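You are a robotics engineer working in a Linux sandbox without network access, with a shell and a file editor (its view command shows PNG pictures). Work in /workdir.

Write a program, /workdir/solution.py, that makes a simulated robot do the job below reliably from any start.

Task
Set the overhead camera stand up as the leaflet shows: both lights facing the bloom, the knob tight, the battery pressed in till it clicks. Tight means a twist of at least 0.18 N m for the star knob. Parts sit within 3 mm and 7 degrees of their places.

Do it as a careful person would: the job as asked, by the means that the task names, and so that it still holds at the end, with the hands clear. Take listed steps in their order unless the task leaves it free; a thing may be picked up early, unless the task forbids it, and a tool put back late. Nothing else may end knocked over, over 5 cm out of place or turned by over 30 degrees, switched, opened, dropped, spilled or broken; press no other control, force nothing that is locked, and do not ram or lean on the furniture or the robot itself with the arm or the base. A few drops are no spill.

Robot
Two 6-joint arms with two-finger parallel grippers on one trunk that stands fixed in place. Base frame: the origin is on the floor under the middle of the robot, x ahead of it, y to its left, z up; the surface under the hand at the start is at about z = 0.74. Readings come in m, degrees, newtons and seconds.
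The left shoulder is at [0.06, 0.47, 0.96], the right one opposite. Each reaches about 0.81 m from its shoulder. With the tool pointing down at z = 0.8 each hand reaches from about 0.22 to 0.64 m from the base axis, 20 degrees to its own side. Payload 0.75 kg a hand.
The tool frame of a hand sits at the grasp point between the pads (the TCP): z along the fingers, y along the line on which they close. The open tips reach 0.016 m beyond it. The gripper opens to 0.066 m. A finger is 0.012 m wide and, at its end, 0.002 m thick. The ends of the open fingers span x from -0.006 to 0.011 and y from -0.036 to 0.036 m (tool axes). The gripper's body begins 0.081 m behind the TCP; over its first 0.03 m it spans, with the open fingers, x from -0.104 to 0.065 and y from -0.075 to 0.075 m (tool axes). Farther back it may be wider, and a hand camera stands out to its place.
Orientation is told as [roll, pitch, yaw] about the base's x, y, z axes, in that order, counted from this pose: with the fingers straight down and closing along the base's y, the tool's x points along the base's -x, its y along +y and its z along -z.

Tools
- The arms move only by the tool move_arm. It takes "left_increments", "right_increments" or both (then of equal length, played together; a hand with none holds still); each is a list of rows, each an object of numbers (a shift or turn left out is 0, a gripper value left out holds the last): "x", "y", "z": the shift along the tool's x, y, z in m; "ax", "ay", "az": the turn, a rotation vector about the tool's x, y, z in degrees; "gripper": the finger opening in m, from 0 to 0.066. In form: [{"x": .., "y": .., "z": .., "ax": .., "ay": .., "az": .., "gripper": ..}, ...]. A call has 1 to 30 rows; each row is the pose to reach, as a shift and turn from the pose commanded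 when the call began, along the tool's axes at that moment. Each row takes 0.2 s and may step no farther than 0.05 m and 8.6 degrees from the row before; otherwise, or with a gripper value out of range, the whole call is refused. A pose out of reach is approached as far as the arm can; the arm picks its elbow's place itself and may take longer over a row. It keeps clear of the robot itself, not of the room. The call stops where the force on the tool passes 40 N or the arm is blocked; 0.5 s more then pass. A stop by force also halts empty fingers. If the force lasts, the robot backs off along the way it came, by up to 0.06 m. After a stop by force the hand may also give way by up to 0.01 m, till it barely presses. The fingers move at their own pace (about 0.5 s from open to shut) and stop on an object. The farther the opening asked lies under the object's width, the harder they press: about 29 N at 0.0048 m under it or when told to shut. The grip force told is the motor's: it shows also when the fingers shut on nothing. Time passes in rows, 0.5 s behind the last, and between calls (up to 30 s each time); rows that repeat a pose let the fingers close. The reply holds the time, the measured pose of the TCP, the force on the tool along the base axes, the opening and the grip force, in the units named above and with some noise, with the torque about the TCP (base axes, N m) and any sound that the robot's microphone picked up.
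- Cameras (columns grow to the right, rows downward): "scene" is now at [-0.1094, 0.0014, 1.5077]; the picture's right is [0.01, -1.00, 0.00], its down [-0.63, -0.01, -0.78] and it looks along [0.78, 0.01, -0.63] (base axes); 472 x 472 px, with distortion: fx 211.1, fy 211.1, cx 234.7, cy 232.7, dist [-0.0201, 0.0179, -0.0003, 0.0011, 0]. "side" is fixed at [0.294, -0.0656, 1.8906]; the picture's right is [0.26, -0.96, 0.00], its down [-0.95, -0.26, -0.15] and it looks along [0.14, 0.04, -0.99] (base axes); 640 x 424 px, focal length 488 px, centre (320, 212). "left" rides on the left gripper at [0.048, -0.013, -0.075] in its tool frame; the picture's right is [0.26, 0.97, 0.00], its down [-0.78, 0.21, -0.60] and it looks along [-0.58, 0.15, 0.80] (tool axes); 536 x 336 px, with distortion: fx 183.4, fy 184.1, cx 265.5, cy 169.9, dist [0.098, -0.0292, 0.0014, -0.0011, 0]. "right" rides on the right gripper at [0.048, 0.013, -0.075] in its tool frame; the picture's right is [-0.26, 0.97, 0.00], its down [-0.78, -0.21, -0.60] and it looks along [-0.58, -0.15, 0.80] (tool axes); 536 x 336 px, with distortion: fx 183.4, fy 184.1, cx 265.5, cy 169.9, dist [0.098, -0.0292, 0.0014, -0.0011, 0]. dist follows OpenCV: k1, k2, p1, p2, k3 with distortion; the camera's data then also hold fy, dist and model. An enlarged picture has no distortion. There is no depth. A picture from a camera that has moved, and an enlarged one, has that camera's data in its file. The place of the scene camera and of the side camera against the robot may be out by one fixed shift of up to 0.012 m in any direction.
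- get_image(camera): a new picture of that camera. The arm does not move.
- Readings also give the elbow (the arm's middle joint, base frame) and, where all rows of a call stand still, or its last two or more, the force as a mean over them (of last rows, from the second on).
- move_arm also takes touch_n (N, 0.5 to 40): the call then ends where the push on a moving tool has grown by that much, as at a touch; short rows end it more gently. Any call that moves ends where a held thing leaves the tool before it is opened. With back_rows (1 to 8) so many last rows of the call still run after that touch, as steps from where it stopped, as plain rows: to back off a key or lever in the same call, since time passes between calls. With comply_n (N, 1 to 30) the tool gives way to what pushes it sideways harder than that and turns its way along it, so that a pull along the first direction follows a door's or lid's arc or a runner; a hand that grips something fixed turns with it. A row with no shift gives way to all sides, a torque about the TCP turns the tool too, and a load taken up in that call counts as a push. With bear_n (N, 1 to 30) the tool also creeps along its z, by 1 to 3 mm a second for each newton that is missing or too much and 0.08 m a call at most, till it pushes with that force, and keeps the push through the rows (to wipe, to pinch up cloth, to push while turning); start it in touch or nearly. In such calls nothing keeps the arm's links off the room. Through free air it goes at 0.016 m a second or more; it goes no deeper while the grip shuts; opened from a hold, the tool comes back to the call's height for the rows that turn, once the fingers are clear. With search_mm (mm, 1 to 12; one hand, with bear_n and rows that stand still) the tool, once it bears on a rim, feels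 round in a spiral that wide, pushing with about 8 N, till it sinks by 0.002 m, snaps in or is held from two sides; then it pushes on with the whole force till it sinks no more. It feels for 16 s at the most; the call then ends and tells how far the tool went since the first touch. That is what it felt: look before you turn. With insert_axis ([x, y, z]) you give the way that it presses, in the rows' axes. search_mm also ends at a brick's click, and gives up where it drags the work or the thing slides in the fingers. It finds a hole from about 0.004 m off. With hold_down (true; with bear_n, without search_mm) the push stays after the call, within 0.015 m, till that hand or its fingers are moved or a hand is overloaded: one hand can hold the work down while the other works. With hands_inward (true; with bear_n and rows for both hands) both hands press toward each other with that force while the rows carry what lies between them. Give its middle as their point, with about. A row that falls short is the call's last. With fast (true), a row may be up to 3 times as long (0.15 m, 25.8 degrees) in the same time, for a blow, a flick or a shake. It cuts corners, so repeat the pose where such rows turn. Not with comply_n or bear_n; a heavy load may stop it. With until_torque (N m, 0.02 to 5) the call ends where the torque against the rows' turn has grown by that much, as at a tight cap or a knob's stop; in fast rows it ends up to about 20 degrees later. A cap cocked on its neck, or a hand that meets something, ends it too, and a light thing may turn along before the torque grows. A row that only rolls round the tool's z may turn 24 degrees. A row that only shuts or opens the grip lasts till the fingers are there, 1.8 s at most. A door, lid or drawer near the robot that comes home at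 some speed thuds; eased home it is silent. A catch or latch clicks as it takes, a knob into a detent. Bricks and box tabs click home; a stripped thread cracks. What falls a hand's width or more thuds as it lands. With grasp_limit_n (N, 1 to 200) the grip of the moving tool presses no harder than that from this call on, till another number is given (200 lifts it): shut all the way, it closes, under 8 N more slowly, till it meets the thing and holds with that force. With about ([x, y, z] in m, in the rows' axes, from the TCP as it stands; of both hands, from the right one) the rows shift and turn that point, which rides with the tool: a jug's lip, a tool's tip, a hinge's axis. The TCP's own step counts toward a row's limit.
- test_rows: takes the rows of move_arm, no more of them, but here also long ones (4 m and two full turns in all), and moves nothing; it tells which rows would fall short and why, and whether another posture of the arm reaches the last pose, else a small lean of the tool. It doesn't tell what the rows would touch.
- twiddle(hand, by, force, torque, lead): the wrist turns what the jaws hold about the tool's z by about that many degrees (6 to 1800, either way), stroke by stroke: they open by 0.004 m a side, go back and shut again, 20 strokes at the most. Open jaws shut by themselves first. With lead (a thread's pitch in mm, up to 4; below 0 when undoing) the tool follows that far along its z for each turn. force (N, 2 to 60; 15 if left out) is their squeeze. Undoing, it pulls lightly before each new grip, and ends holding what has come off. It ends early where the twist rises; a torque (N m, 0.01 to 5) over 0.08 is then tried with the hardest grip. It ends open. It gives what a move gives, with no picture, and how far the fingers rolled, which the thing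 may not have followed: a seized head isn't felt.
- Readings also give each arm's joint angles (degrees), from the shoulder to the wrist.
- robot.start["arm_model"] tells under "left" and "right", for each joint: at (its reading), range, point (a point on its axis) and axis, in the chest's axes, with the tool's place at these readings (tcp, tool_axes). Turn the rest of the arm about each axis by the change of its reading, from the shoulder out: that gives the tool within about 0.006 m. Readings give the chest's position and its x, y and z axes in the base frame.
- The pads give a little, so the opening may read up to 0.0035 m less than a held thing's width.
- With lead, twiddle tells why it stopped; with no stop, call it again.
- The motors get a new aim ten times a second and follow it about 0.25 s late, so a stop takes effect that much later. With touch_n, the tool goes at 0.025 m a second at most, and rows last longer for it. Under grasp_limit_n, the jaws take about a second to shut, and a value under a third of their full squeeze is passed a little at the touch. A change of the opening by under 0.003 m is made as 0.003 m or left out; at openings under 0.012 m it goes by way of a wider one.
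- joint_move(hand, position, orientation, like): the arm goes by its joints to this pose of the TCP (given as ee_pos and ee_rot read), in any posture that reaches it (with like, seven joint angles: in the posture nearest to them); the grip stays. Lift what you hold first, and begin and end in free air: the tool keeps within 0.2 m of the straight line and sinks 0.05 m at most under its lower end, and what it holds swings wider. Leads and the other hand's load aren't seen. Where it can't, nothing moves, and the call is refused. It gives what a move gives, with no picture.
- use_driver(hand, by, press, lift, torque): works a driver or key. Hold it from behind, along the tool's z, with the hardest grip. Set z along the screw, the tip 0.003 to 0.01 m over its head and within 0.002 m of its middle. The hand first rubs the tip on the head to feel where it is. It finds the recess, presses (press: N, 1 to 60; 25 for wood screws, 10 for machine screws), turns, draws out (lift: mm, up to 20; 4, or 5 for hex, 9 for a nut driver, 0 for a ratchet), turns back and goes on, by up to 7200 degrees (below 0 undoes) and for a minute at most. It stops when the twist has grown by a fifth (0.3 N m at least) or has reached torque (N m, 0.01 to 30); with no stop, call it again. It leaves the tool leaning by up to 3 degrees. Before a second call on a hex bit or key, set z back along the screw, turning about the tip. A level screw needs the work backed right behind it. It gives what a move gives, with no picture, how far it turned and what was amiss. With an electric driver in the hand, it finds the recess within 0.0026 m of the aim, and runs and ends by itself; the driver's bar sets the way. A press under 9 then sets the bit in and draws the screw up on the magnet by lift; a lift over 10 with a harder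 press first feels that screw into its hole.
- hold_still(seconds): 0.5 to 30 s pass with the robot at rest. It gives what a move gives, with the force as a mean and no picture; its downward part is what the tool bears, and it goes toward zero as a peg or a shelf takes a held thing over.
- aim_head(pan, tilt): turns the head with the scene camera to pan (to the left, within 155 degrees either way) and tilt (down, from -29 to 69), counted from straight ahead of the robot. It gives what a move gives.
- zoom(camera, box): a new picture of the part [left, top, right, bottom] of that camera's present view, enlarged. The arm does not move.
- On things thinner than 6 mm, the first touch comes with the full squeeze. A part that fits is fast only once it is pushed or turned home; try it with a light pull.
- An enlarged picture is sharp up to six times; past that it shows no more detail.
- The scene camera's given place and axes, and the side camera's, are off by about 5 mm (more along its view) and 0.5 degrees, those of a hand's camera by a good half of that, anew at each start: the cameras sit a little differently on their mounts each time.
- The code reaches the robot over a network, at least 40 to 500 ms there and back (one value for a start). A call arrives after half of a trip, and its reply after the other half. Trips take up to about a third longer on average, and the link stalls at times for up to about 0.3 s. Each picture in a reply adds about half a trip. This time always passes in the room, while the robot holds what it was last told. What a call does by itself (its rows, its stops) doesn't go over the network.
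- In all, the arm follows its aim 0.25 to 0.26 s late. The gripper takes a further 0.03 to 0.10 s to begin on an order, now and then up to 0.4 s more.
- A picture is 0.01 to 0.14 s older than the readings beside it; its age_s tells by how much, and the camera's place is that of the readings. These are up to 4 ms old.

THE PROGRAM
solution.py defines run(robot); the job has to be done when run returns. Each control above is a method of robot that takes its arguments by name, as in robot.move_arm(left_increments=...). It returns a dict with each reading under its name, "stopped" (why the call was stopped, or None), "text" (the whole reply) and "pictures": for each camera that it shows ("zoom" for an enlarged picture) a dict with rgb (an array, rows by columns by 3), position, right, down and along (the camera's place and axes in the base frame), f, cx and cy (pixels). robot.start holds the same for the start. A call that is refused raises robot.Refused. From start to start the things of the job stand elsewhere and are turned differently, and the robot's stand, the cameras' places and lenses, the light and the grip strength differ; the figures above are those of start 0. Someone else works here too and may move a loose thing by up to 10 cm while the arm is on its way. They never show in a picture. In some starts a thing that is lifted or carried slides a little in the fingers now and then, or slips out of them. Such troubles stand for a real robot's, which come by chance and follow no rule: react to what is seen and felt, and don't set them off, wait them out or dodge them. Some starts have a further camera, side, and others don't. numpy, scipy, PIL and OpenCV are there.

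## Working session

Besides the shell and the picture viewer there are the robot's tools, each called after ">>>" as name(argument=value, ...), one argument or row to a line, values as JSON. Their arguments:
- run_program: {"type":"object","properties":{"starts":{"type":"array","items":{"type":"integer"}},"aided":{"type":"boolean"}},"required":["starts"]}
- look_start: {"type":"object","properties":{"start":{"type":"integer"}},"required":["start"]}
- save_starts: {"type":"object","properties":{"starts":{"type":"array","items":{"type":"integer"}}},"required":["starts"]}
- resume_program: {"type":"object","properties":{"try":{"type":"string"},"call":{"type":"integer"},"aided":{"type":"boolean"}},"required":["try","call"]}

Start 0 reads:
t: 0.0
left_ee_pos: [0.3387, 0.1022, 0.9835]
left_ee_rot: [0.7, 0.4, 0.0]
left_force: [0.7, 0.3, -0.3]
left_torque: [0.04, -0.03, -0.01]
left_finger_gap: 0.0659
left_grip_force: 0.0
left_joint angles: [52.8, 21.7, 0.0, 74.8, 0.0, 84.4, 52.8]
left_elbow: [0.1601, 0.338, 1.2168]
right_ee_pos: [0.315, -0.1617, 1.0538]
right_ee_rot: [-0.6, 0.3, 0.2]
right_force: [0.7, 0.7, 0.0]
right_torque: [-0.02, 0.02, 0.0]
right_finger_gap: 0.0659
right_grip_force: 0.1
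right_joint angles: [50.5, 8.3, 0.0, 80.7, -0.1, 91.7, 50.3]
right_elbow: [0.125, -0.391, 1.2481]
chest position: [0.0, -0.0001, 0.96]
chest axes: [[1.0, 0.0004, 0.0], [-0.0004, 1.0, 0.0], [0.0, 0.0, 1.0]]
head pan, tilt: [0.8, 39.2]
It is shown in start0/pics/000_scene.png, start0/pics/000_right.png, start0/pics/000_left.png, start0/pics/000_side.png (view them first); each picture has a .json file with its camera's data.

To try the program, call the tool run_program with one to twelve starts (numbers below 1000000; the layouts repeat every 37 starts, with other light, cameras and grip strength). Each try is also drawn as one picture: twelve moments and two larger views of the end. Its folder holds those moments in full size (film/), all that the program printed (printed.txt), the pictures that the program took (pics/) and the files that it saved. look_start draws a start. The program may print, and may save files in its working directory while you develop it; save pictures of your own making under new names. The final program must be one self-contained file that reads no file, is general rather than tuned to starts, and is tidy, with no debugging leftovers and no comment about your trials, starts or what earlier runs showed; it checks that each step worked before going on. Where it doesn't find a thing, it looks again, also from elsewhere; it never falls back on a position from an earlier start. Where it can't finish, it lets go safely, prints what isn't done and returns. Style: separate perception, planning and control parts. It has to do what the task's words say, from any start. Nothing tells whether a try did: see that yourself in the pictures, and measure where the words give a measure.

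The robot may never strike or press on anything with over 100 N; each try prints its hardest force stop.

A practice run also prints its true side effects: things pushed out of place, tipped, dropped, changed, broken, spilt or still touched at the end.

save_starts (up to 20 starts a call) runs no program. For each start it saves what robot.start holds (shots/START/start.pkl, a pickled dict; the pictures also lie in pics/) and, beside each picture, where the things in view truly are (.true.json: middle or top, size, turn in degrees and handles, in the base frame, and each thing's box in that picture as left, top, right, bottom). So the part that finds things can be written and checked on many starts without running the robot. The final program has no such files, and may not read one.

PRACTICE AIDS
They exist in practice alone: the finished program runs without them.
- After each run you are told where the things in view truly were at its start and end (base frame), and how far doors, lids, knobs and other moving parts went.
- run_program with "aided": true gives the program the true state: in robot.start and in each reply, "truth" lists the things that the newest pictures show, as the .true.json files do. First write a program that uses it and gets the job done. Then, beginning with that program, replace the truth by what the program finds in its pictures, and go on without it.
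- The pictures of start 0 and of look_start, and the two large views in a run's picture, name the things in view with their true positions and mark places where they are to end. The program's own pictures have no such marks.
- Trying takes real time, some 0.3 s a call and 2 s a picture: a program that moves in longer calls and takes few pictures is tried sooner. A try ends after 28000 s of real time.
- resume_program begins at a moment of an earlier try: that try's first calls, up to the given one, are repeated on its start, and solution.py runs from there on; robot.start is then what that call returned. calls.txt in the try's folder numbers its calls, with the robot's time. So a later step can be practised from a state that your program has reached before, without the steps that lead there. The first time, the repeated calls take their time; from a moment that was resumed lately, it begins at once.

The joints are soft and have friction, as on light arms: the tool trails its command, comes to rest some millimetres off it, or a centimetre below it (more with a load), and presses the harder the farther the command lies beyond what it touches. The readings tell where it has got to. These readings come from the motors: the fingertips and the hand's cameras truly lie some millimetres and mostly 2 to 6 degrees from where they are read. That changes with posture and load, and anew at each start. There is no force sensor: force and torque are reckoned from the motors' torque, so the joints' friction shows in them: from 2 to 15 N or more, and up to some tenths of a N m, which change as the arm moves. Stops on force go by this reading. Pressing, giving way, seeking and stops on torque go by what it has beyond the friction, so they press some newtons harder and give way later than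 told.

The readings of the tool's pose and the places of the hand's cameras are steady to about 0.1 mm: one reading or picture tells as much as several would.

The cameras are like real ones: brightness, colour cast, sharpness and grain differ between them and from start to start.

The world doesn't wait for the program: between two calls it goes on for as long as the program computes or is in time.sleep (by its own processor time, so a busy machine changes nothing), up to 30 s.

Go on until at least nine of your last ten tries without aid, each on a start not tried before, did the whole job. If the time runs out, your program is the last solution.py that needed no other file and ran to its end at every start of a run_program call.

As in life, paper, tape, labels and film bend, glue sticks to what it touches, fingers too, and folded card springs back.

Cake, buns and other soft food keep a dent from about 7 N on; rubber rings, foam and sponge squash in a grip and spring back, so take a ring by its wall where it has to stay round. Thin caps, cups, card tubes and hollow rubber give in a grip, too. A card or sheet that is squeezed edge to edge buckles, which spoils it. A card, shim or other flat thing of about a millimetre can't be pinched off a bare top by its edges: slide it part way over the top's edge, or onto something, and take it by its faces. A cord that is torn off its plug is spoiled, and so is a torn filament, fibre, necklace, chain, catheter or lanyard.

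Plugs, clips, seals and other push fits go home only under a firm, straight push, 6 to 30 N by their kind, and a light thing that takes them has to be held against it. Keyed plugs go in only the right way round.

```bash
cd /workdir; ls -laR . | head -100; nproc; free -g; python3 -c "import cv2, numpy, scipy; print(cv2.__version__, numpy.__version__, scipy.__version__)"
```

```text
.:
total 16
drwxr-xr-x  4 agent agent 4096 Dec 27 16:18 .
drwxr-xr-x 22 root  root  4096 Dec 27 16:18 ..
drwxr-xr-x  2 agent agent 4096 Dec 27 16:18 pics
drwxr-xr-x  3 agent agent 4096 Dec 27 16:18 start0

./pics:
total 8
drwxr-xr-x 2 agent agent 4096 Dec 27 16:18 .
drwxr-xr-x 4 agent agent 4096 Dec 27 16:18 ..

./start0:
total 12
drwxr-xr-x 3 agent agent 4096 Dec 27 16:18 .
drwxr-xr-x 4 agent agent 4096 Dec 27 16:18 ..
drwxr-xr-x 2 agent agent 4096 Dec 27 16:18 pics

./start0/pics:
total 1252
drwxr-xr-x 2 agent agent   4096 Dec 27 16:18 .
drwxr-xr-x 3 agent agent   4096 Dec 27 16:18 ..
-rw-r--r-- 1 agent agent    275 Jan  1  1970 000_left.json
-rw-r--r-- 1 agent agent 223503 Jan  1  1970 000_left.png
-rw-r--r-- 1 agent agent    279 Jan  1  1970 000_right.json
-rw-r--r-- 1 agent agent 246368 Jan  1  1970 000_right.png
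-rw-r--r-- 1 agent agent    278 Jan  1  1970 000_scene.json
-rw-r--r-- 1 agent agent 309662 Jan  1  1970 000_scene.png
-rw-r--r-- 1 agent agent    198 Jan  1  1970 000_side.json
-rw-r--r-- 1 agent agent 468230 Jan  1  1970 000_side.png
2
               total        used        free      shared  buff/cache   available
Mem:               3           0           3           0           0           3
Swap:              0           0           0
4.12.0 2.3.5 1.16.1
```

View /workdir/start0/pics/000_scene.png

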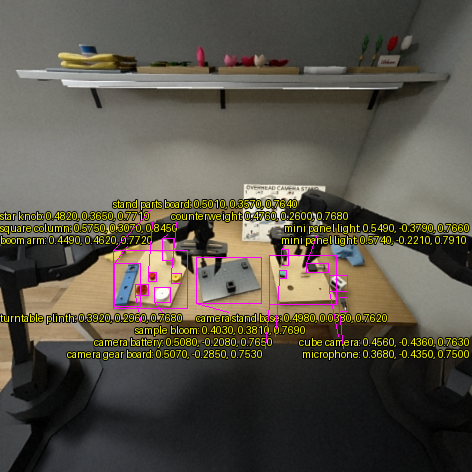

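View /workdir/start0/pics/000_right.png

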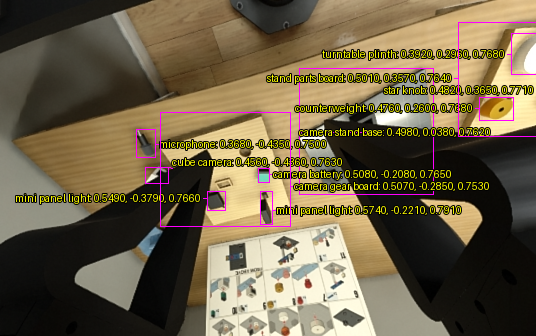

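View /workdir/start0/pics/000_left.png

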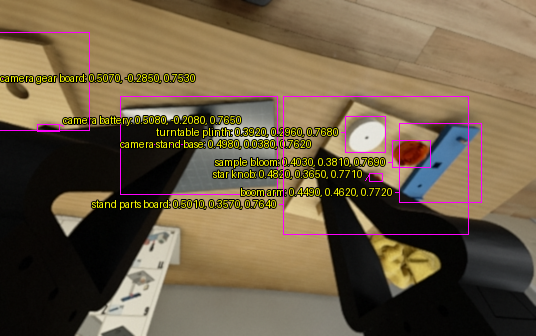

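View /workdir/start0/pics/000_side.png

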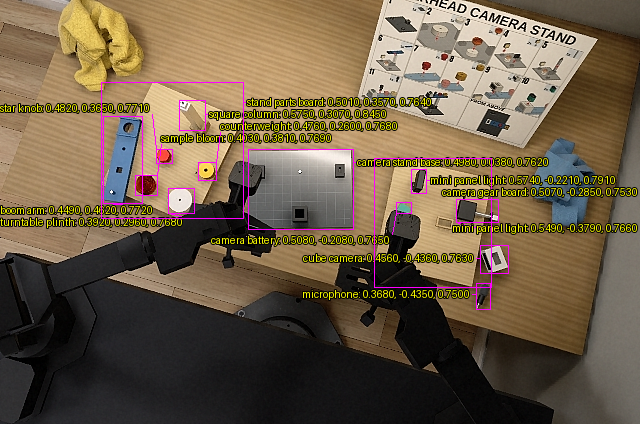

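>>> save_starts(
  starts=[0,1,2,3,4,5,6,7,8,9,10,11,12,13,14,15,16,17,18,19],
)

```text
shots/0: start.pkl, pics/000_scene.true.json, pics/000_right.true.json, pics/000_left.true.json, pics/000_side.true.json
shots/1: start.pkl, pics/000_scene.true.json, pics/000_right.true.json, pics/000_left.true.json, pics/000_side.true.json
shots/2: start.pkl, pics/000_scene.true.json, pics/000_right.true.json, pics/000_left.true.json, pics/000_side.true.json
shots/3: start.pkl, pics/000_scene.true.json, pics/000_right.true.json, pics/000_left.true.json, pics/000_side.true.json
shots/4: start.pkl, pics/000_scene.true.json, pics/000_right.true.json, pics/000_left.true.json, pics/000_side.true.json
shots/5: start.pkl, pics/000_scene.true.json, pics/000_right.true.json, pics/000_left.true.json, pics/000_side.true.json
shots/6: start.pkl, pics/000_scene.true.json, pics/000_right.true.json, pics/000_left.true.json, pics/000_side.true.json
shots/7: start.pkl, pics/000_scene.true.json, pics/000_right.true.json, pics/000_left.true.json, pics/000_side.true.json
shots/8: start.pkl, pics/000_scene.true.json, pics/000_right.true.json, pics/000_left.true.json, pics/000_side.true.json
shots/9: start.pkl, pics/000_scene.true.json, pics/000_right.true.json, pics/000_left.true.json, pics/000_side.true.json
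shots/10: start.pkl, pics/000_scene.true.json, pics/000_right.true.json, pics/000_left.true.json, pics/000_side.true.json
shots/11: start.pkl, pics/000_scene.true.json, pics/000_right.true.json, pics/000_left.true.json, pics/000_side.true.json
shots/12: start.pkl, pics/000_scene.true.json, pics/000_right.true.json, pics/000_left.true.json, pics/000_side.true.json
shots/13: start.pkl, pics/000_scene.true.json, pics/000_right.true.json, pics/000_left.true.json, pics/000_side.true.json
shots/14: start.pkl, pics/000_scene.true.json, pics/000_right.true.json, pics/000_left.true.json, pics/000_side.true.json
shots/15: start.pkl, pics/000_scene.true.json, pics/000_right.true.json, pics/000_left.true.json, pics/000_side.true.json
shots/16: start.pkl, pics/000_scene.true.json, pics/000_right.true.json, pics/000_left.true.json, pics/000_side.true.json
shots/17: start.pkl, pics/000_scene.true.json, pics/000_right.true.json, pics/000_left.true.json, pics/000_side.true.json
shots/18: start.pkl, pics/000_scene.true.json, pics/000_right.true.json, pics/000_left.true.json, pics/000_side.true.json
shots/19: start.pkl, pics/000_scene.true.json, pics/000_right.true.json, pics/000_left.true.json, pics/000_side.true.json
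```

```bash
cd /workdir; cat start0/pics/*.json; ls -R shots | head -40
```

```text
{"position": [0.2909, 0.0878, 1.0576], "right": [-0.2555, 0.9667, 0.0136], "down": [0.7806, 0.1979, 0.5928], "along": [0.5703, 0.1621, -0.8052], "f": 183.4, "cx": 265.5, "cy": 169.9, "fy": 184.1, "dist": [0.098, -0.0292, 0.0014, -0.0011, 0], "model": "radial", "age_s": 0.02}{"position": [0.2677, -0.1483, 1.1286], "right": [0.2528, 0.9674, -0.0116], "down": [0.7801, -0.1967, 0.5939], "along": [0.5723, -0.1592, -0.8044], "f": 183.4, "cx": 265.5, "cy": 169.9, "fy": 184.1, "dist": [0.098, -0.0292, 0.0014, -0.0011, 0], "model": "radial", "age_s": 0.049}{"position": [-0.1094, 0.0014, 1.5077], "right": [0.0147, -0.9999, 0.0], "down": [-0.6313, -0.0093, -0.7755], "along": [0.7754, 0.0114, -0.6314], "f": 211.1, "cx": 234.7, "cy": 232.7, "fy": 211.1, "dist": [-0.0201, 0.0179, -0.0003, 0.0011, 0], "model": "radial", "age_s": 0.024}{"position": [0.294, -0.0656, 1.8906], "right": [0.2634, -0.9647, 0.0], "down": [-0.9539, -0.2605, -0.1489], "along": [0.1436, 0.0392, -0.9889], "f": 487.6, "cx": 320.0, "cy": 212.0, "age_s": 0.038}shots:
0
1
10
11
12
13
14
15
16
17
18
19
2
3
4
5
6
7
8
9

shots/0:
pics
start.pkl

shots/0/pics:
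000_left.json
000_left.png
000_left.true.json
000_right.json
000_right.png
000_right.true.json
000_scene.json
000_scene.png
000_scene.true.json
000_side.json
000_side.png
000_side.true.json
```

```bash
cd /workdir; cat shots/0/pics/000_side.true.json | python3 -m json.tool --compact; python3 -c "
import pickle
d=pickle.load(open('shots/0/start.pkl','rb'))
for k,v in d.items():
    if k=='pictures':
        for c,p in v.items(): print(c,{a:(b if a!='rgb' else b.shape) for a,b in p.items()})
    else: print(k,':',v)
"
```

```text
{"time_s":0.0,"things":[{"name":"camera stand base","centre":[0.498,0.038,0.762],"size":[0.25,0.19,0.045],"yaw":106.0,"tilt":0,"foot_top_z":[0.74,0.785],"box":[248,149,353,229]},{"name":"turntable plinth","centre":[0.392,0.296,0.768],"size":[0.056,0.056,0.02],"yaw":-98.0,"tilt":0,"foot_top_z":[0.758,0.778],"box":[168,188,194,213]},{"name":"sample bloom","centre":[0.403,0.381,0.769],"size":[0.046,0.046,0.048],"yaw":-98.0,"tilt":0,"foot_top_z":[0.745,0.793],"box":[135,175,157,195]},{"name":"mini panel light","centre":[0.574,-0.221,0.791],"size":[0.016,0.046,0.094],"yaw":-87.0,"tilt":0,"foot_top_z":[0.744,0.838],"box":[411,169,426,193]},{"name":"mini panel light","centre":[0.549,-0.379,0.766],"size":[0.016,0.046,0.094],"yaw":138.0,"tilt":90,"foot_top_z":[0.758,0.774],"box":[456,199,498,222]},{"name":"square column","centre":[0.575,0.307,0.845],"size":[0.02,0.02,0.175],"yaw":-98.0,"tilt":0,"foot_top_z":[0.758,0.933],"box":[179,100,205,130]},{"name":"boom arm","centre":[0.449,0.462,0.772],"size":[0.048,0.205,0.028],"yaw":97.0,"tilt":0,"foot_top_z":[0.758,0.786],"box":[103,116,142,203]},{"name":"counterweight","centre":[0.476,0.26,0.768],"size":[0.037,0.037,0.02],"yaw":136.0,"tilt":0,"foot_top_z":[0.758,0.778],"box":[198,162,216,180]},{"name":"cube camera","centre":[0.456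,-0.436,0.763],"size":[0.052,0.036,0.046],"yaw":34.0,"tilt":0,"foot_top_z":[0.74,0.786],"box":[480,245,508,273]},{"name":"microphone","centre":[0.368,-0.435,0.75],"size":[0.021,0.021,0.06],"yaw":82.0,"tilt":91,"foot_top_z":[0.738,0.763],"box":[476,283,490,309]},{"name":"star knob","centre":[0.482,0.365,0.771],"size":[0.032,0.032,0.027],"yaw":-98.0,"tilt":0,"foot_top_z":[0.758,0.785],"box":[156,149,172,163]},{"name":"camera battery","centre":[0.508,-0.208,0.765],"size":[0.028,0.014,0.031],"yaw":-107.0,"tilt":90,"foot_top_z":[0.758,0.772],"box":[396,202,411,213]},{"name":"stand parts board","centre":[0.501,0.357,0.764],"size":[0.24,0.28,0.048],"yaw":-98.0,"tilt":0,"foot_top_z":[0.74,0.788],"box":[101,82,243,218]},{"name":"camera gear board","centre":[0.507,-0.285,0.753],"size":[0.23,0.26,0.026],"yaw":-87.0,"tilt":0,"foot_top_z":[0.74,0.766],"box":[374,158,491,287]}]}
stopped : None
text : t: 0.0
left_ee_pos: [0.3387, 0.1022, 0.9835]
left_ee_rot: [0.7, 0.4, 0.0]
left_force: [0.7, 0.3, -0.3]
left_torque: [0.04, -0.03, -0.01]
left_finger_gap: 0.0659
left_grip_force: 0.0
left_joint angles: [52.8, 21.7, 0.0, 74.8, 0.0, 84.4, 52.8]
left_elbow: [0.1601, 0.338, 1.2168]
right_ee_pos: [0.315, -0.1617, 1.0538]
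right_ee_rot: [-0.6, 0.3, 0.2]
right_force: [0.7, 0.7, 0.0]
right_torque: [-0.02, 0.02, 0.0]
right_finger_gap: 0.0659
right_grip_force: 0.1
right_joint angles: [50.5, 8.3, 0.0, 80.7, -0.1, 91.7, 50.3]
right_elbow: [0.125, -0.391, 1.2481]
chest position: [0.0, -0.0001, 0.96]
chest axes: [[1.0, 0.0004, 0.0], [-0.0004, 1.0, 0.0], [0.0, 0.0, 1.0]]
head pan, tilt: [0.8, 39.2]
t : 0.0
left_ee_pos : [0.3387, 0.1022, 0.9835]
left_ee_rot : [0.7, 0.4, 0.0]
left_force : [0.7, 0.3, -0.3]
left_torque : [0.04, -0.03, -0.01]
left_finger_gap : 0.0659
left_grip_force : 0.0
left_joint angles : [52.8, 21.7, 0.0, 74.8, 0.0, 84.4, 52.8]
left_elbow : [0.1601, 0.338, 1.2168]
right_ee_pos : [0.315, -0.1617, 1.0538]
right_ee_rot : [-0.6, 0.3, 0.2]
right_force : [0.7, 0.7, 0.0]
right_torque : [-0.02, 0.02, 0.0]
right_finger_gap : 0.0659
right_grip_force : 0.1
right_joint angles : [50.5, 8.3, 0.0, 80.7, -0.1, 91.7, 50.3]
right_elbow : [0.125, -0.391, 1.2481]
chest position : [0.0, -0.0001, 0.96]
chest axes : [[1.0, 0.0004, 0.0], [-0.0004, 1.0, 0.0], [0.0, 0.0, 1.0]]
head pan, tilt : [0.8, 39.2]
scene {'position': array([-1.0940e-01,  1.4000e-03,  1.5077e+00]), 'right': array([ 0.0147, -0.9999,  0.    ]), 'down': array([-0.6313, -0.0093, -0.7755]), 'along': array([ 0.7754,  0.0114, -0.6314]), 'f': 211.1, 'cx': 234.7, 'cy': 232.7, 'fy': 211.1, 'dist': array([-0.0201,  0.0179, -0.0003,  0.0011,  0.    ]), 'model': 'radial', 'age_s': 0.024, 'rgb': (472, 472, 3)}
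right {'position': array([ 0.2677, -0.1483,  1.1286]), 'right': array([ 0.2528,  0.9674, -0.0116]), 'down': array([ 0.7801, -0.1967,  0.5939]), 'along': array([ 0.5723, -0.1592, -0.8044]), 'f': 183.4, 'cx': 265.5, 'cy': 169.9, 'fy': 184.1, 'dist': array([ 0.098 , -0.0292,  0.0014, -0.0011,  0.    ]), 'model': 'radial', 'age_s': 0.049, 'rgb': (336, 536, 3)}
left {'position': array([0.2909, 0.0878, 1.0576]), 'right': array([-0.2555,  0.9667,  0.0136]), 'down': array([0.7806, 0.1979, 0.5928]), 'along': array([ 0.5703,  0.1621, -0.8052]), 'f': 183.4, 'cx': 265.5, 'cy': 169.9, 'fy': 184.1, 'dist': array([ 0.098 , -0.0292,  0.0014, -0.0011,  0.    ]), 'model': 'radial', 'age_s': 0.02, 'rgb': (336, 536, 3)}
side {'position': array([ 0.294 , -0.0656,  1.8906]), 'right': array([ 0.2634, -0.9647,  0.    ]), 'down': array([-0.9539, -0.2605, -0.1489]), 'along': array([ 0.1436,  0.0392, -0.9889]), 'f': 487.6, 'cx': 320.0, 'cy': 212.0, 'age_s': 0.038, 'rgb': (424, 640, 3)}
arm_model : {'left': {'at': [52.85, 21.66, 0.0, 74.78, -0.01, 84.37, 52.75], 'range': [[-175.0, 175.0], [-104.0, 70.0], [0.0, 0.0], [2.0, 178.0], [-175.0, 175.0], [-105.0, 126.0], [-175.0, 175.0]], 'point': [[0.06, 0.47, -0.048], [0.06, 0.47, 0.0], [0.06, 0.47, 0.0], [0.1603, 0.3376, 0.2568], [0.2803, 0.1792, 0.2344], [0.3403, 0.1, 0.2232], [0.3395, 0.1012, 0.1184]], 'axis': [[0.0, 0.0, -1.0], [0.797, 0.6039, 0.0], [0.0, 0.0, 0.0], [0.797, 0.6039, 0.0], [-0.6001, 0.792, 0.1122], [0.797, 0.6039, 0.0002], [0.0083, -0.0114, 0.9999]], 'slides': [False, False, False, False, False, False, False], 'tcp': [0.3388, 0.1023, 0.0234], 'tool_axes': [[-1.0, 0.0009, 0.0075], [0.001, 0.9999, 0.0114], [-0.0075, 0.0114, -0.9999]]}, 'right': {'at': [50.47, 8.33, 0.0, 80.7, -0.11, 91.69, 50.27], 'range': [[-175.0, 175.0], [-104.0, 70.0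], [0.0, 0.0], [2.0, 178.0], [-175.0, 175.0], [-105.0, 126.0], [-175.0, 175.0]], 'point': [[0.06, -0.47, -0.0481], [0.06, -0.47, 0.0], [0.06, -0.47, 0.0], [0.1251, -0.391, 0.2882], [0.2524, -0.2368, 0.2916], [0.3161, -0.1597, 0.2933], [0.3154, -0.1608, 0.1886]], 'axis': [[0.0, 0.0, 1.0], [-0.7713, 0.6364, 0.0], [0.0, 0.0, 0.0], [-0.7713, 0.6364, 0.0], [0.6363, 0.7712, 0.0171], [-0.7713, 0.6365, -0.002], [-0.0064, -0.0109, -0.9999]], 'slides': [False, False, False, False, False, False, False], 'tcp': [0.3149, -0.1619, 0.0936], 'tool_axes': [[-1.0, -0.0028, 0.0056], [-0.0028, 0.9999, -0.0108], [-0.0056, -0.0109, -0.9999]]}}
```

>>> save_starts(
  starts=[20,21,22,23,24,25,26,27,28,29,30,31,32,33,34,35,36],
)

```text
shots/20: start.pkl, pics/000_scene.true.json, pics/000_right.true.json, pics/000_left.true.json, pics/000_side.true.json
shots/21: start.pkl, pics/000_scene.true.json, pics/000_right.true.json, pics/000_left.true.json, pics/000_side.true.json
shots/22: start.pkl, pics/000_scene.true.json, pics/000_right.true.json, pics/000_left.true.json, pics/000_side.true.json
shots/23: start.pkl, pics/000_scene.true.json, pics/000_right.true.json, pics/000_left.true.json, pics/000_side.true.json
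shots/24: start.pkl, pics/000_scene.true.json, pics/000_right.true.json, pics/000_left.true.json, pics/000_side.true.json
shots/25: start.pkl, pics/000_scene.true.json, pics/000_right.true.json, pics/000_left.true.json, pics/000_side.true.json
shots/26: start.pkl, pics/000_scene.true.json, pics/000_right.true.json, pics/000_left.true.json, pics/000_side.true.json
shots/27: start.pkl, pics/000_scene.true.json, pics/000_right.true.json, pics/000_left.true.json, pics/000_side.true.json
shots/28: start.pkl, pics/000_scene.true.json, pics/000_right.true.json, pics/000_left.true.json, pics/000_side.true.json
shots/29: start.pkl, pics/000_scene.true.json, pics/000_right.true.json, pics/000_left.true.json, pics/000_side.true.json
shots/30: start.pkl, pics/000_scene.true.json, pics/000_right.true.json, pics/000_left.true.json, pics/000_side.true.json
shots/31: start.pkl, pics/000_scene.true.json, pics/000_right.true.json, pics/000_left.true.json, pics/000_side.true.json
shots/32: start.pkl, pics/000_scene.true.json, pics/000_right.true.json, pics/000_left.true.json, pics/000_side.true.json
shots/33: start.pkl, pics/000_scene.true.json, pics/000_right.true.json, pics/000_left.true.json, pics/000_side.true.json
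shots/34: start.pkl, pics/000_scene.true.json, pics/000_right.true.json, pics/000_left.true.json, pics/000_side.true.json
shots/35: start.pkl, pics/000_scene.true.json, pics/000_right.true.json, pics/000_left.true.json, pics/000_side.true.json
shots/36: start.pkl, pics/000_scene.true.json, pics/000_right.true.json, pics/000_left.true.json, pics/000_side.true.json
```

```bash
cd /workdir; cat > solution.py <<'EOF'
import numpy as np
from PIL import Image
def run(robot):
    def z(cam, box, name):
        r = robot.zoom(camera=cam, box=box)
        p = r['pictures']['zoom']
        print(name, {k:(v if k!='rgb' else v.shape) for k,v in p.items()})
        print(r['text'])
        Image.fromarray(p['rgb']).save(name+'.png')
    z('side',[350,0,610,160],'z_leaf')
    z('side',[360,0,480,90],'z_leaf1')
    z('side',[450,10,590,120],'z_leaf2')
    z('side',[360,40,480,130],'z_leaf3')
    z('side',[440,70,560,160],'z_leaf4')
    z('side',[95,80,245,225],'z_left')
    z('side',[240,135,360,240],'z_base')
    z('side',[370,150,520,320],'z_right')
    z('scene',[235,178,335,250],'z_sleaf')
    z('scene',[110,230,200,315],'z_sleft')
    z('scene',[185,240,275,315],'z_sbase')
    z('scene',[265,235,355,320],'z_sright')
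EOF
```

```text
(no output)
```

>>> run_program(
  starts=[0],
)

```text
start 0: the program ran to its end; ended at 4 s after 12 calls; force stops 0; side effects: none; picture: runs/003_start0/film.png
truly, at the start (base frame, m): camera stand base middle [0.498, 0.038, 0.762], turned 106.0 degrees; turntable plinth middle [0.392, 0.296, 0.768], turned -98.0 degrees; sample bloom middle [0.403, 0.381, 0.769], turned -98.0 degrees; mini panel light middle [0.574, -0.221, 0.791], turned -87.0 degrees; mini panel light middle [0.549, -0.379, 0.766], turned 138.0 degrees; square column middle [0.575, 0.307, 0.845], turned -98.0 degrees; boom arm middle [0.449, 0.462, 0.772], turned 97.0 degrees; counterweight middle [0.476, 0.26, 0.768], turned 136.0 degrees; cube camera middle [0.456, -0.436, 0.763], turned 34.0 degrees; microphone middle [0.368, -0.435, 0.75], turned 82.0 degrees; star knob middle [0.482, 0.365, 0.771], turned -98.0 degrees; camera battery middle [0.508, -0.208, 0.765], turned -107.0 degrees; stand parts board middle [0.501, 0.357, 0.764], turned -98.0 degrees; camera gear board middle [0.507, -0.285, 0.753], turned -87.0 degrees
truly, at the end (base frame, m): camera stand base middle [0.498, 0.038, 0.762], turned 106.0 degrees; turntable plinth middle [0.392, 0.296, 0.768], turned -98.0 degrees; sample bloom middle [0.403, 0.381, 0.769], turned -98.0 degrees; mini panel light middle [0.574, -0.221, 0.791], turned -87.0 degrees; mini panel light middle [0.549, -0.379, 0.766], turned 138.0 degrees; square column middle [0.575, 0.307, 0.845], turned -98.0 degrees; boom arm middle [0.449, 0.462, 0.772], turned 97.0 degrees; counterweight middle [0.476, 0.26, 0.768], turned 136.0 degrees; cube camera middle [0.456, -0.436, 0.763], turned 34.0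 degrees; microphone middle [0.368, -0.435, 0.75], turned 82.0 degrees; star knob middle [0.482, 0.365, 0.771], turned -98.0 degrees; camera battery middle [0.508, -0.208, 0.765], turned -107.0 degrees; stand parts board middle [0.501, 0.357, 0.764], turned -98.0 degrees; camera gear board middle [0.507, -0.285, 0.753], turned -87.0 degrees
06]), 'right': array([ 0.2634, -0.9647,  0.    ]), 'down': array([-0.9539, -0.2605, -0.1489]), 'along': array([ 0.1436,  0.0392, -0.9889]), 'f': 2297.3, 'cx': -528.0, 'cy': 669.0, 'age_s': 0.021, 'rgb': (424, 640, 3)}
4.71 times; it has an f, cx and cy of its own
z_left {'position': array([ 0.294 , -0.0656,  1.8906]), 'right': array([ 0.2634, -0.9647,  0.    ]), 'down': array([-0.9539, -0.2605, -0.1489]), 'along': array([ 0.1436,  0.0392, -0.9889]), 'f': 1425.9, 'cx': 758.6, 'cy': 386.0, 'age_s': 0.029, 'rgb': (424, 640, 3)}
2.92 times; it has an f, cx and cy of its own
z_base {'position': array([ 0.294 , -0.0656,  1.8906]), 'right': array([ 0.2634, -0.9647,  0.    ]), 'down': array([-0.9539, -0.2605, -0.1489]), 'along': array([ 0.1436,  0.0392, -0.9889]), 'f': 1969.1, 'cx': 400.8, 'cy': 310.9, 'age_s': 0.047, 'rgb': (424, 640, 3)}
4.04 times; it has an f, cx and cy of its own
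z_right {'position': array([ 0.294 , -0.0656,  1.8906]), 'right': array([ 0.2634, -0.9647,  0.    ]), 'down': array([-0.9539, -0.2605, -0.1489]), 'along': array([ 0.1436,  0.0392, -0.9889]), 'f': 1216.2, 'cx': 8.2, 'cy': 154.6, 'age_s': 0.038, 'rgb': (424, 640, 3)}
2.49 times; it has an f, cx and cy of its own
z_sleaf {'position': array([-1.0940e-01,  1.4000e-03,  1.5077e+00]), 'right': array([ 0.0144, -0.9999,  0.    ]), 'down': array([-0.6313, -0.0091, -0.7755]), 'along': array([ 0.7754,  0.0111, -0.6314]), 'f': 993.4, 'cx': -1.2, 'cy': 324.1, 'age_s': 0.032, 'rgb': (472, 472, 3)}
4.71 times; it has an f, cx and cy of its own
z_sleft {'position': array([-1.0940e-01,  1.4000e-03,  1.5077e+00]), 'right': array([ 0.0144, -0.9999,  0.    ]), 'down': array([-0.6313, -0.0091, -0.7755]), 'along': array([ 0.7754,  0.0111, -0.6314]), 'f': 1094.8, 'cx': 651.9, 'cy': 27.8, 'age_s': 0.04, 'rgb': (472, 472, 3)}
5.19 times; it has an f, cx and cy of its own
z_sbase {'position': array([-1.0940e-01,  1.4000e-03,  1.5077e+00]), 'right': array([ 0.0144, -0.9999,  0.    ]), 'down': array([-0.6313, -0.0091, -0.7755]), 'along': array([ 0.7754,  0.0111, -0.6314]), 'f': 1102.7, 'cx': 260.8, 'cy': 0.8, 'age_s': 0.037, 'rgb': (472, 472, 3)}
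5.22 times; it has an f, cx and cy of its own
z_sright {'position': array([-1.0940e-01,  1.4000e-03,  1.5077e+00]), 'right': array([ 0.0144, -0.9999,  0.    ]), 'down': array([-0.6313, -0.0091, -0.7755]), 'along': array([ 0.7754,  0.0111, -0.6314]), 'f': 1101.8, 'cx': -158.3, 'cy': 0.9, 'age_s': 0.045, 'rgb': (472, 472, 3)}
5.22 times; it has an f, cx and cy of its own
```

```bash
cd /workdir; ls -R runs/003_start0; cat runs/003_start0/calls.txt
```

```text
runs/003_start0:
calls.txt
film
film.png
pics
printed.txt
solution.py
z_base.png
z_leaf.png
z_leaf1.png
z_leaf2.png
z_leaf3.png
z_leaf4.png
z_left.png
z_right.png
z_sbase.png
z_sleaf.png
z_sleft.png
z_sright.png

runs/003_start0/film:
00_0s.png
01_0s.png
02_0s.png
03_0s.png
04_0s.png
05_0s.png
06_4s.png
07_4s.png
08_4s.png
09_4s.png
10_4s.png
11_4s.png

runs/003_start0/pics:
000_left.json
000_left.png
000_right.json
000_right.png
000_scene.json
000_scene.png
000_side.json
000_side.png
001_zoom.json
001_zoom.png
002_zoom.json
002_zoom.png
003_zoom.json
003_zoom.png
004_zoom.json
004_zoom.png
005_zoom.json
005_zoom.png
006_zoom.json
006_zoom.png
007_zoom.json
007_zoom.png
008_zoom.json
008_zoom.png
009_zoom.json
009_zoom.png
010_zoom.json
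010_zoom.png
011_zoom.json
011_zoom.png
012_zoom.json
012_zoom.png
1 0.1 s zoom
2 0.4 s zoom
3 0.8 s zoom
4 1.4 s zoom
5 1.7 s zoom
6 2.0 s zoom
7 2.4 s zoom
8 2.8 s zoom
9 3.1 s zoom
10 3.5 s zoom
11 3.8 s zoom
12 4.1 s zoom
```

View /workdir/runs/003_start0/z_leaf.png

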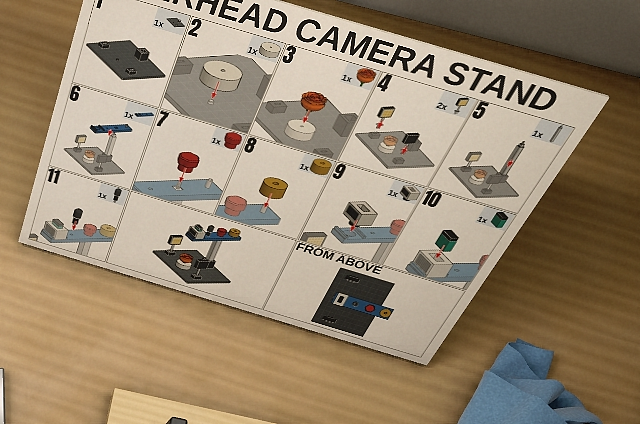

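View /workdir/runs/003_start0/film.png

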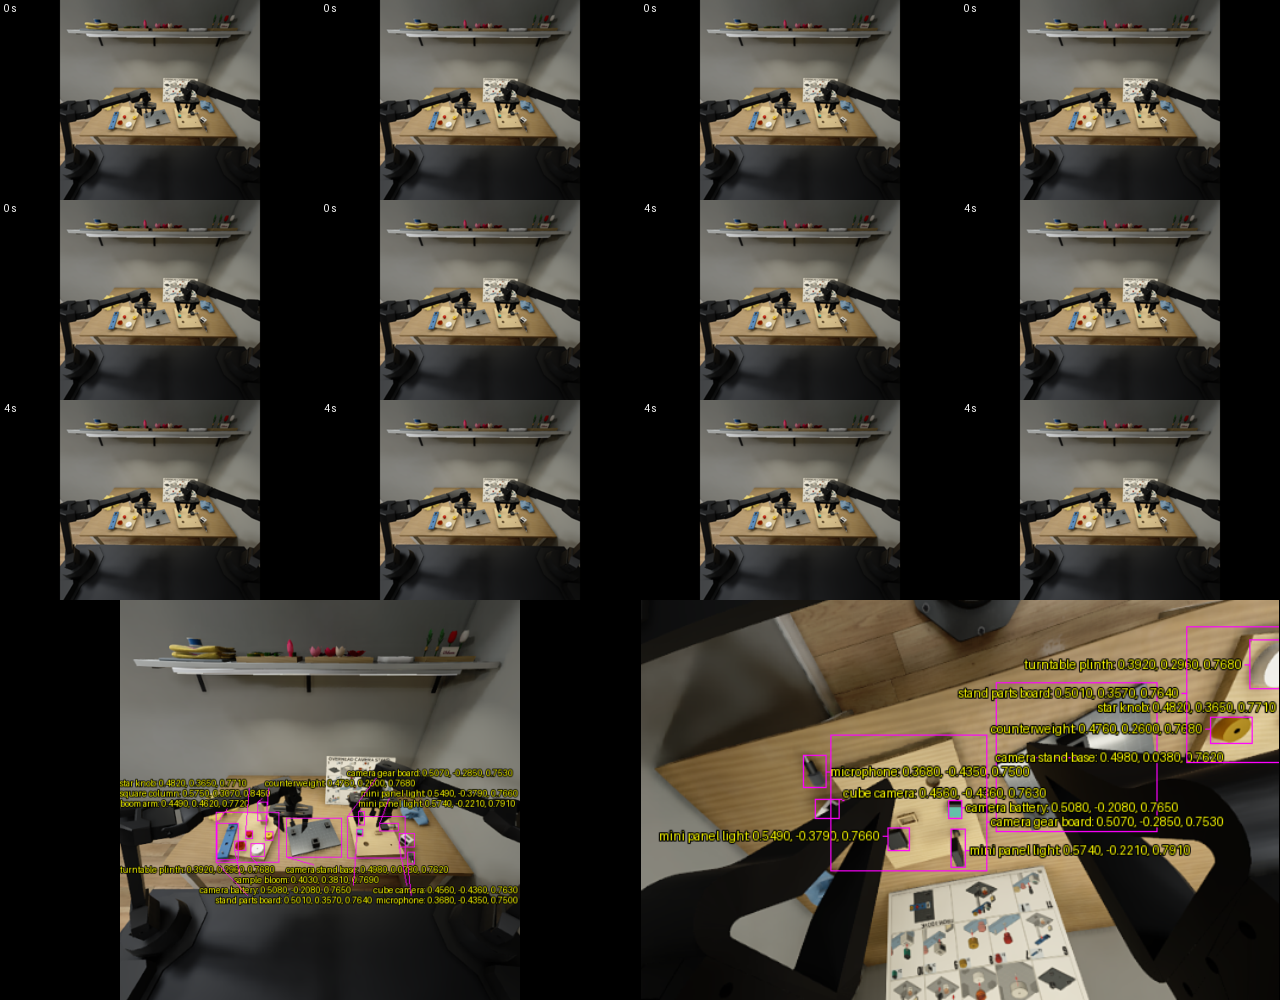

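```bash
cd /workdir/runs/003_start0; python3 -c "
from PIL import Image
ims=[Image.open(f'z_leaf{i}.png') for i in (1,2,3,4)]
W=Image.new('RGB',(1280,848))
for i,m in enumerate(ims): W.paste(m,((i%2)*640,(i//2)*424))
W.save('/tmp/a.png')
ims=[Image.open(f'z_{i}.png') for i in ('left','base','right')]
W=Image.new('RGB',(1280,848))
for i,m in enumerate(ims): W.paste(m,((i%2)*640,(i//2)*424))
W.paste(Image.open('z_sbase.png'),(640,424))
W.save('/tmp/b.png')
"
```

```text
(no output)
```

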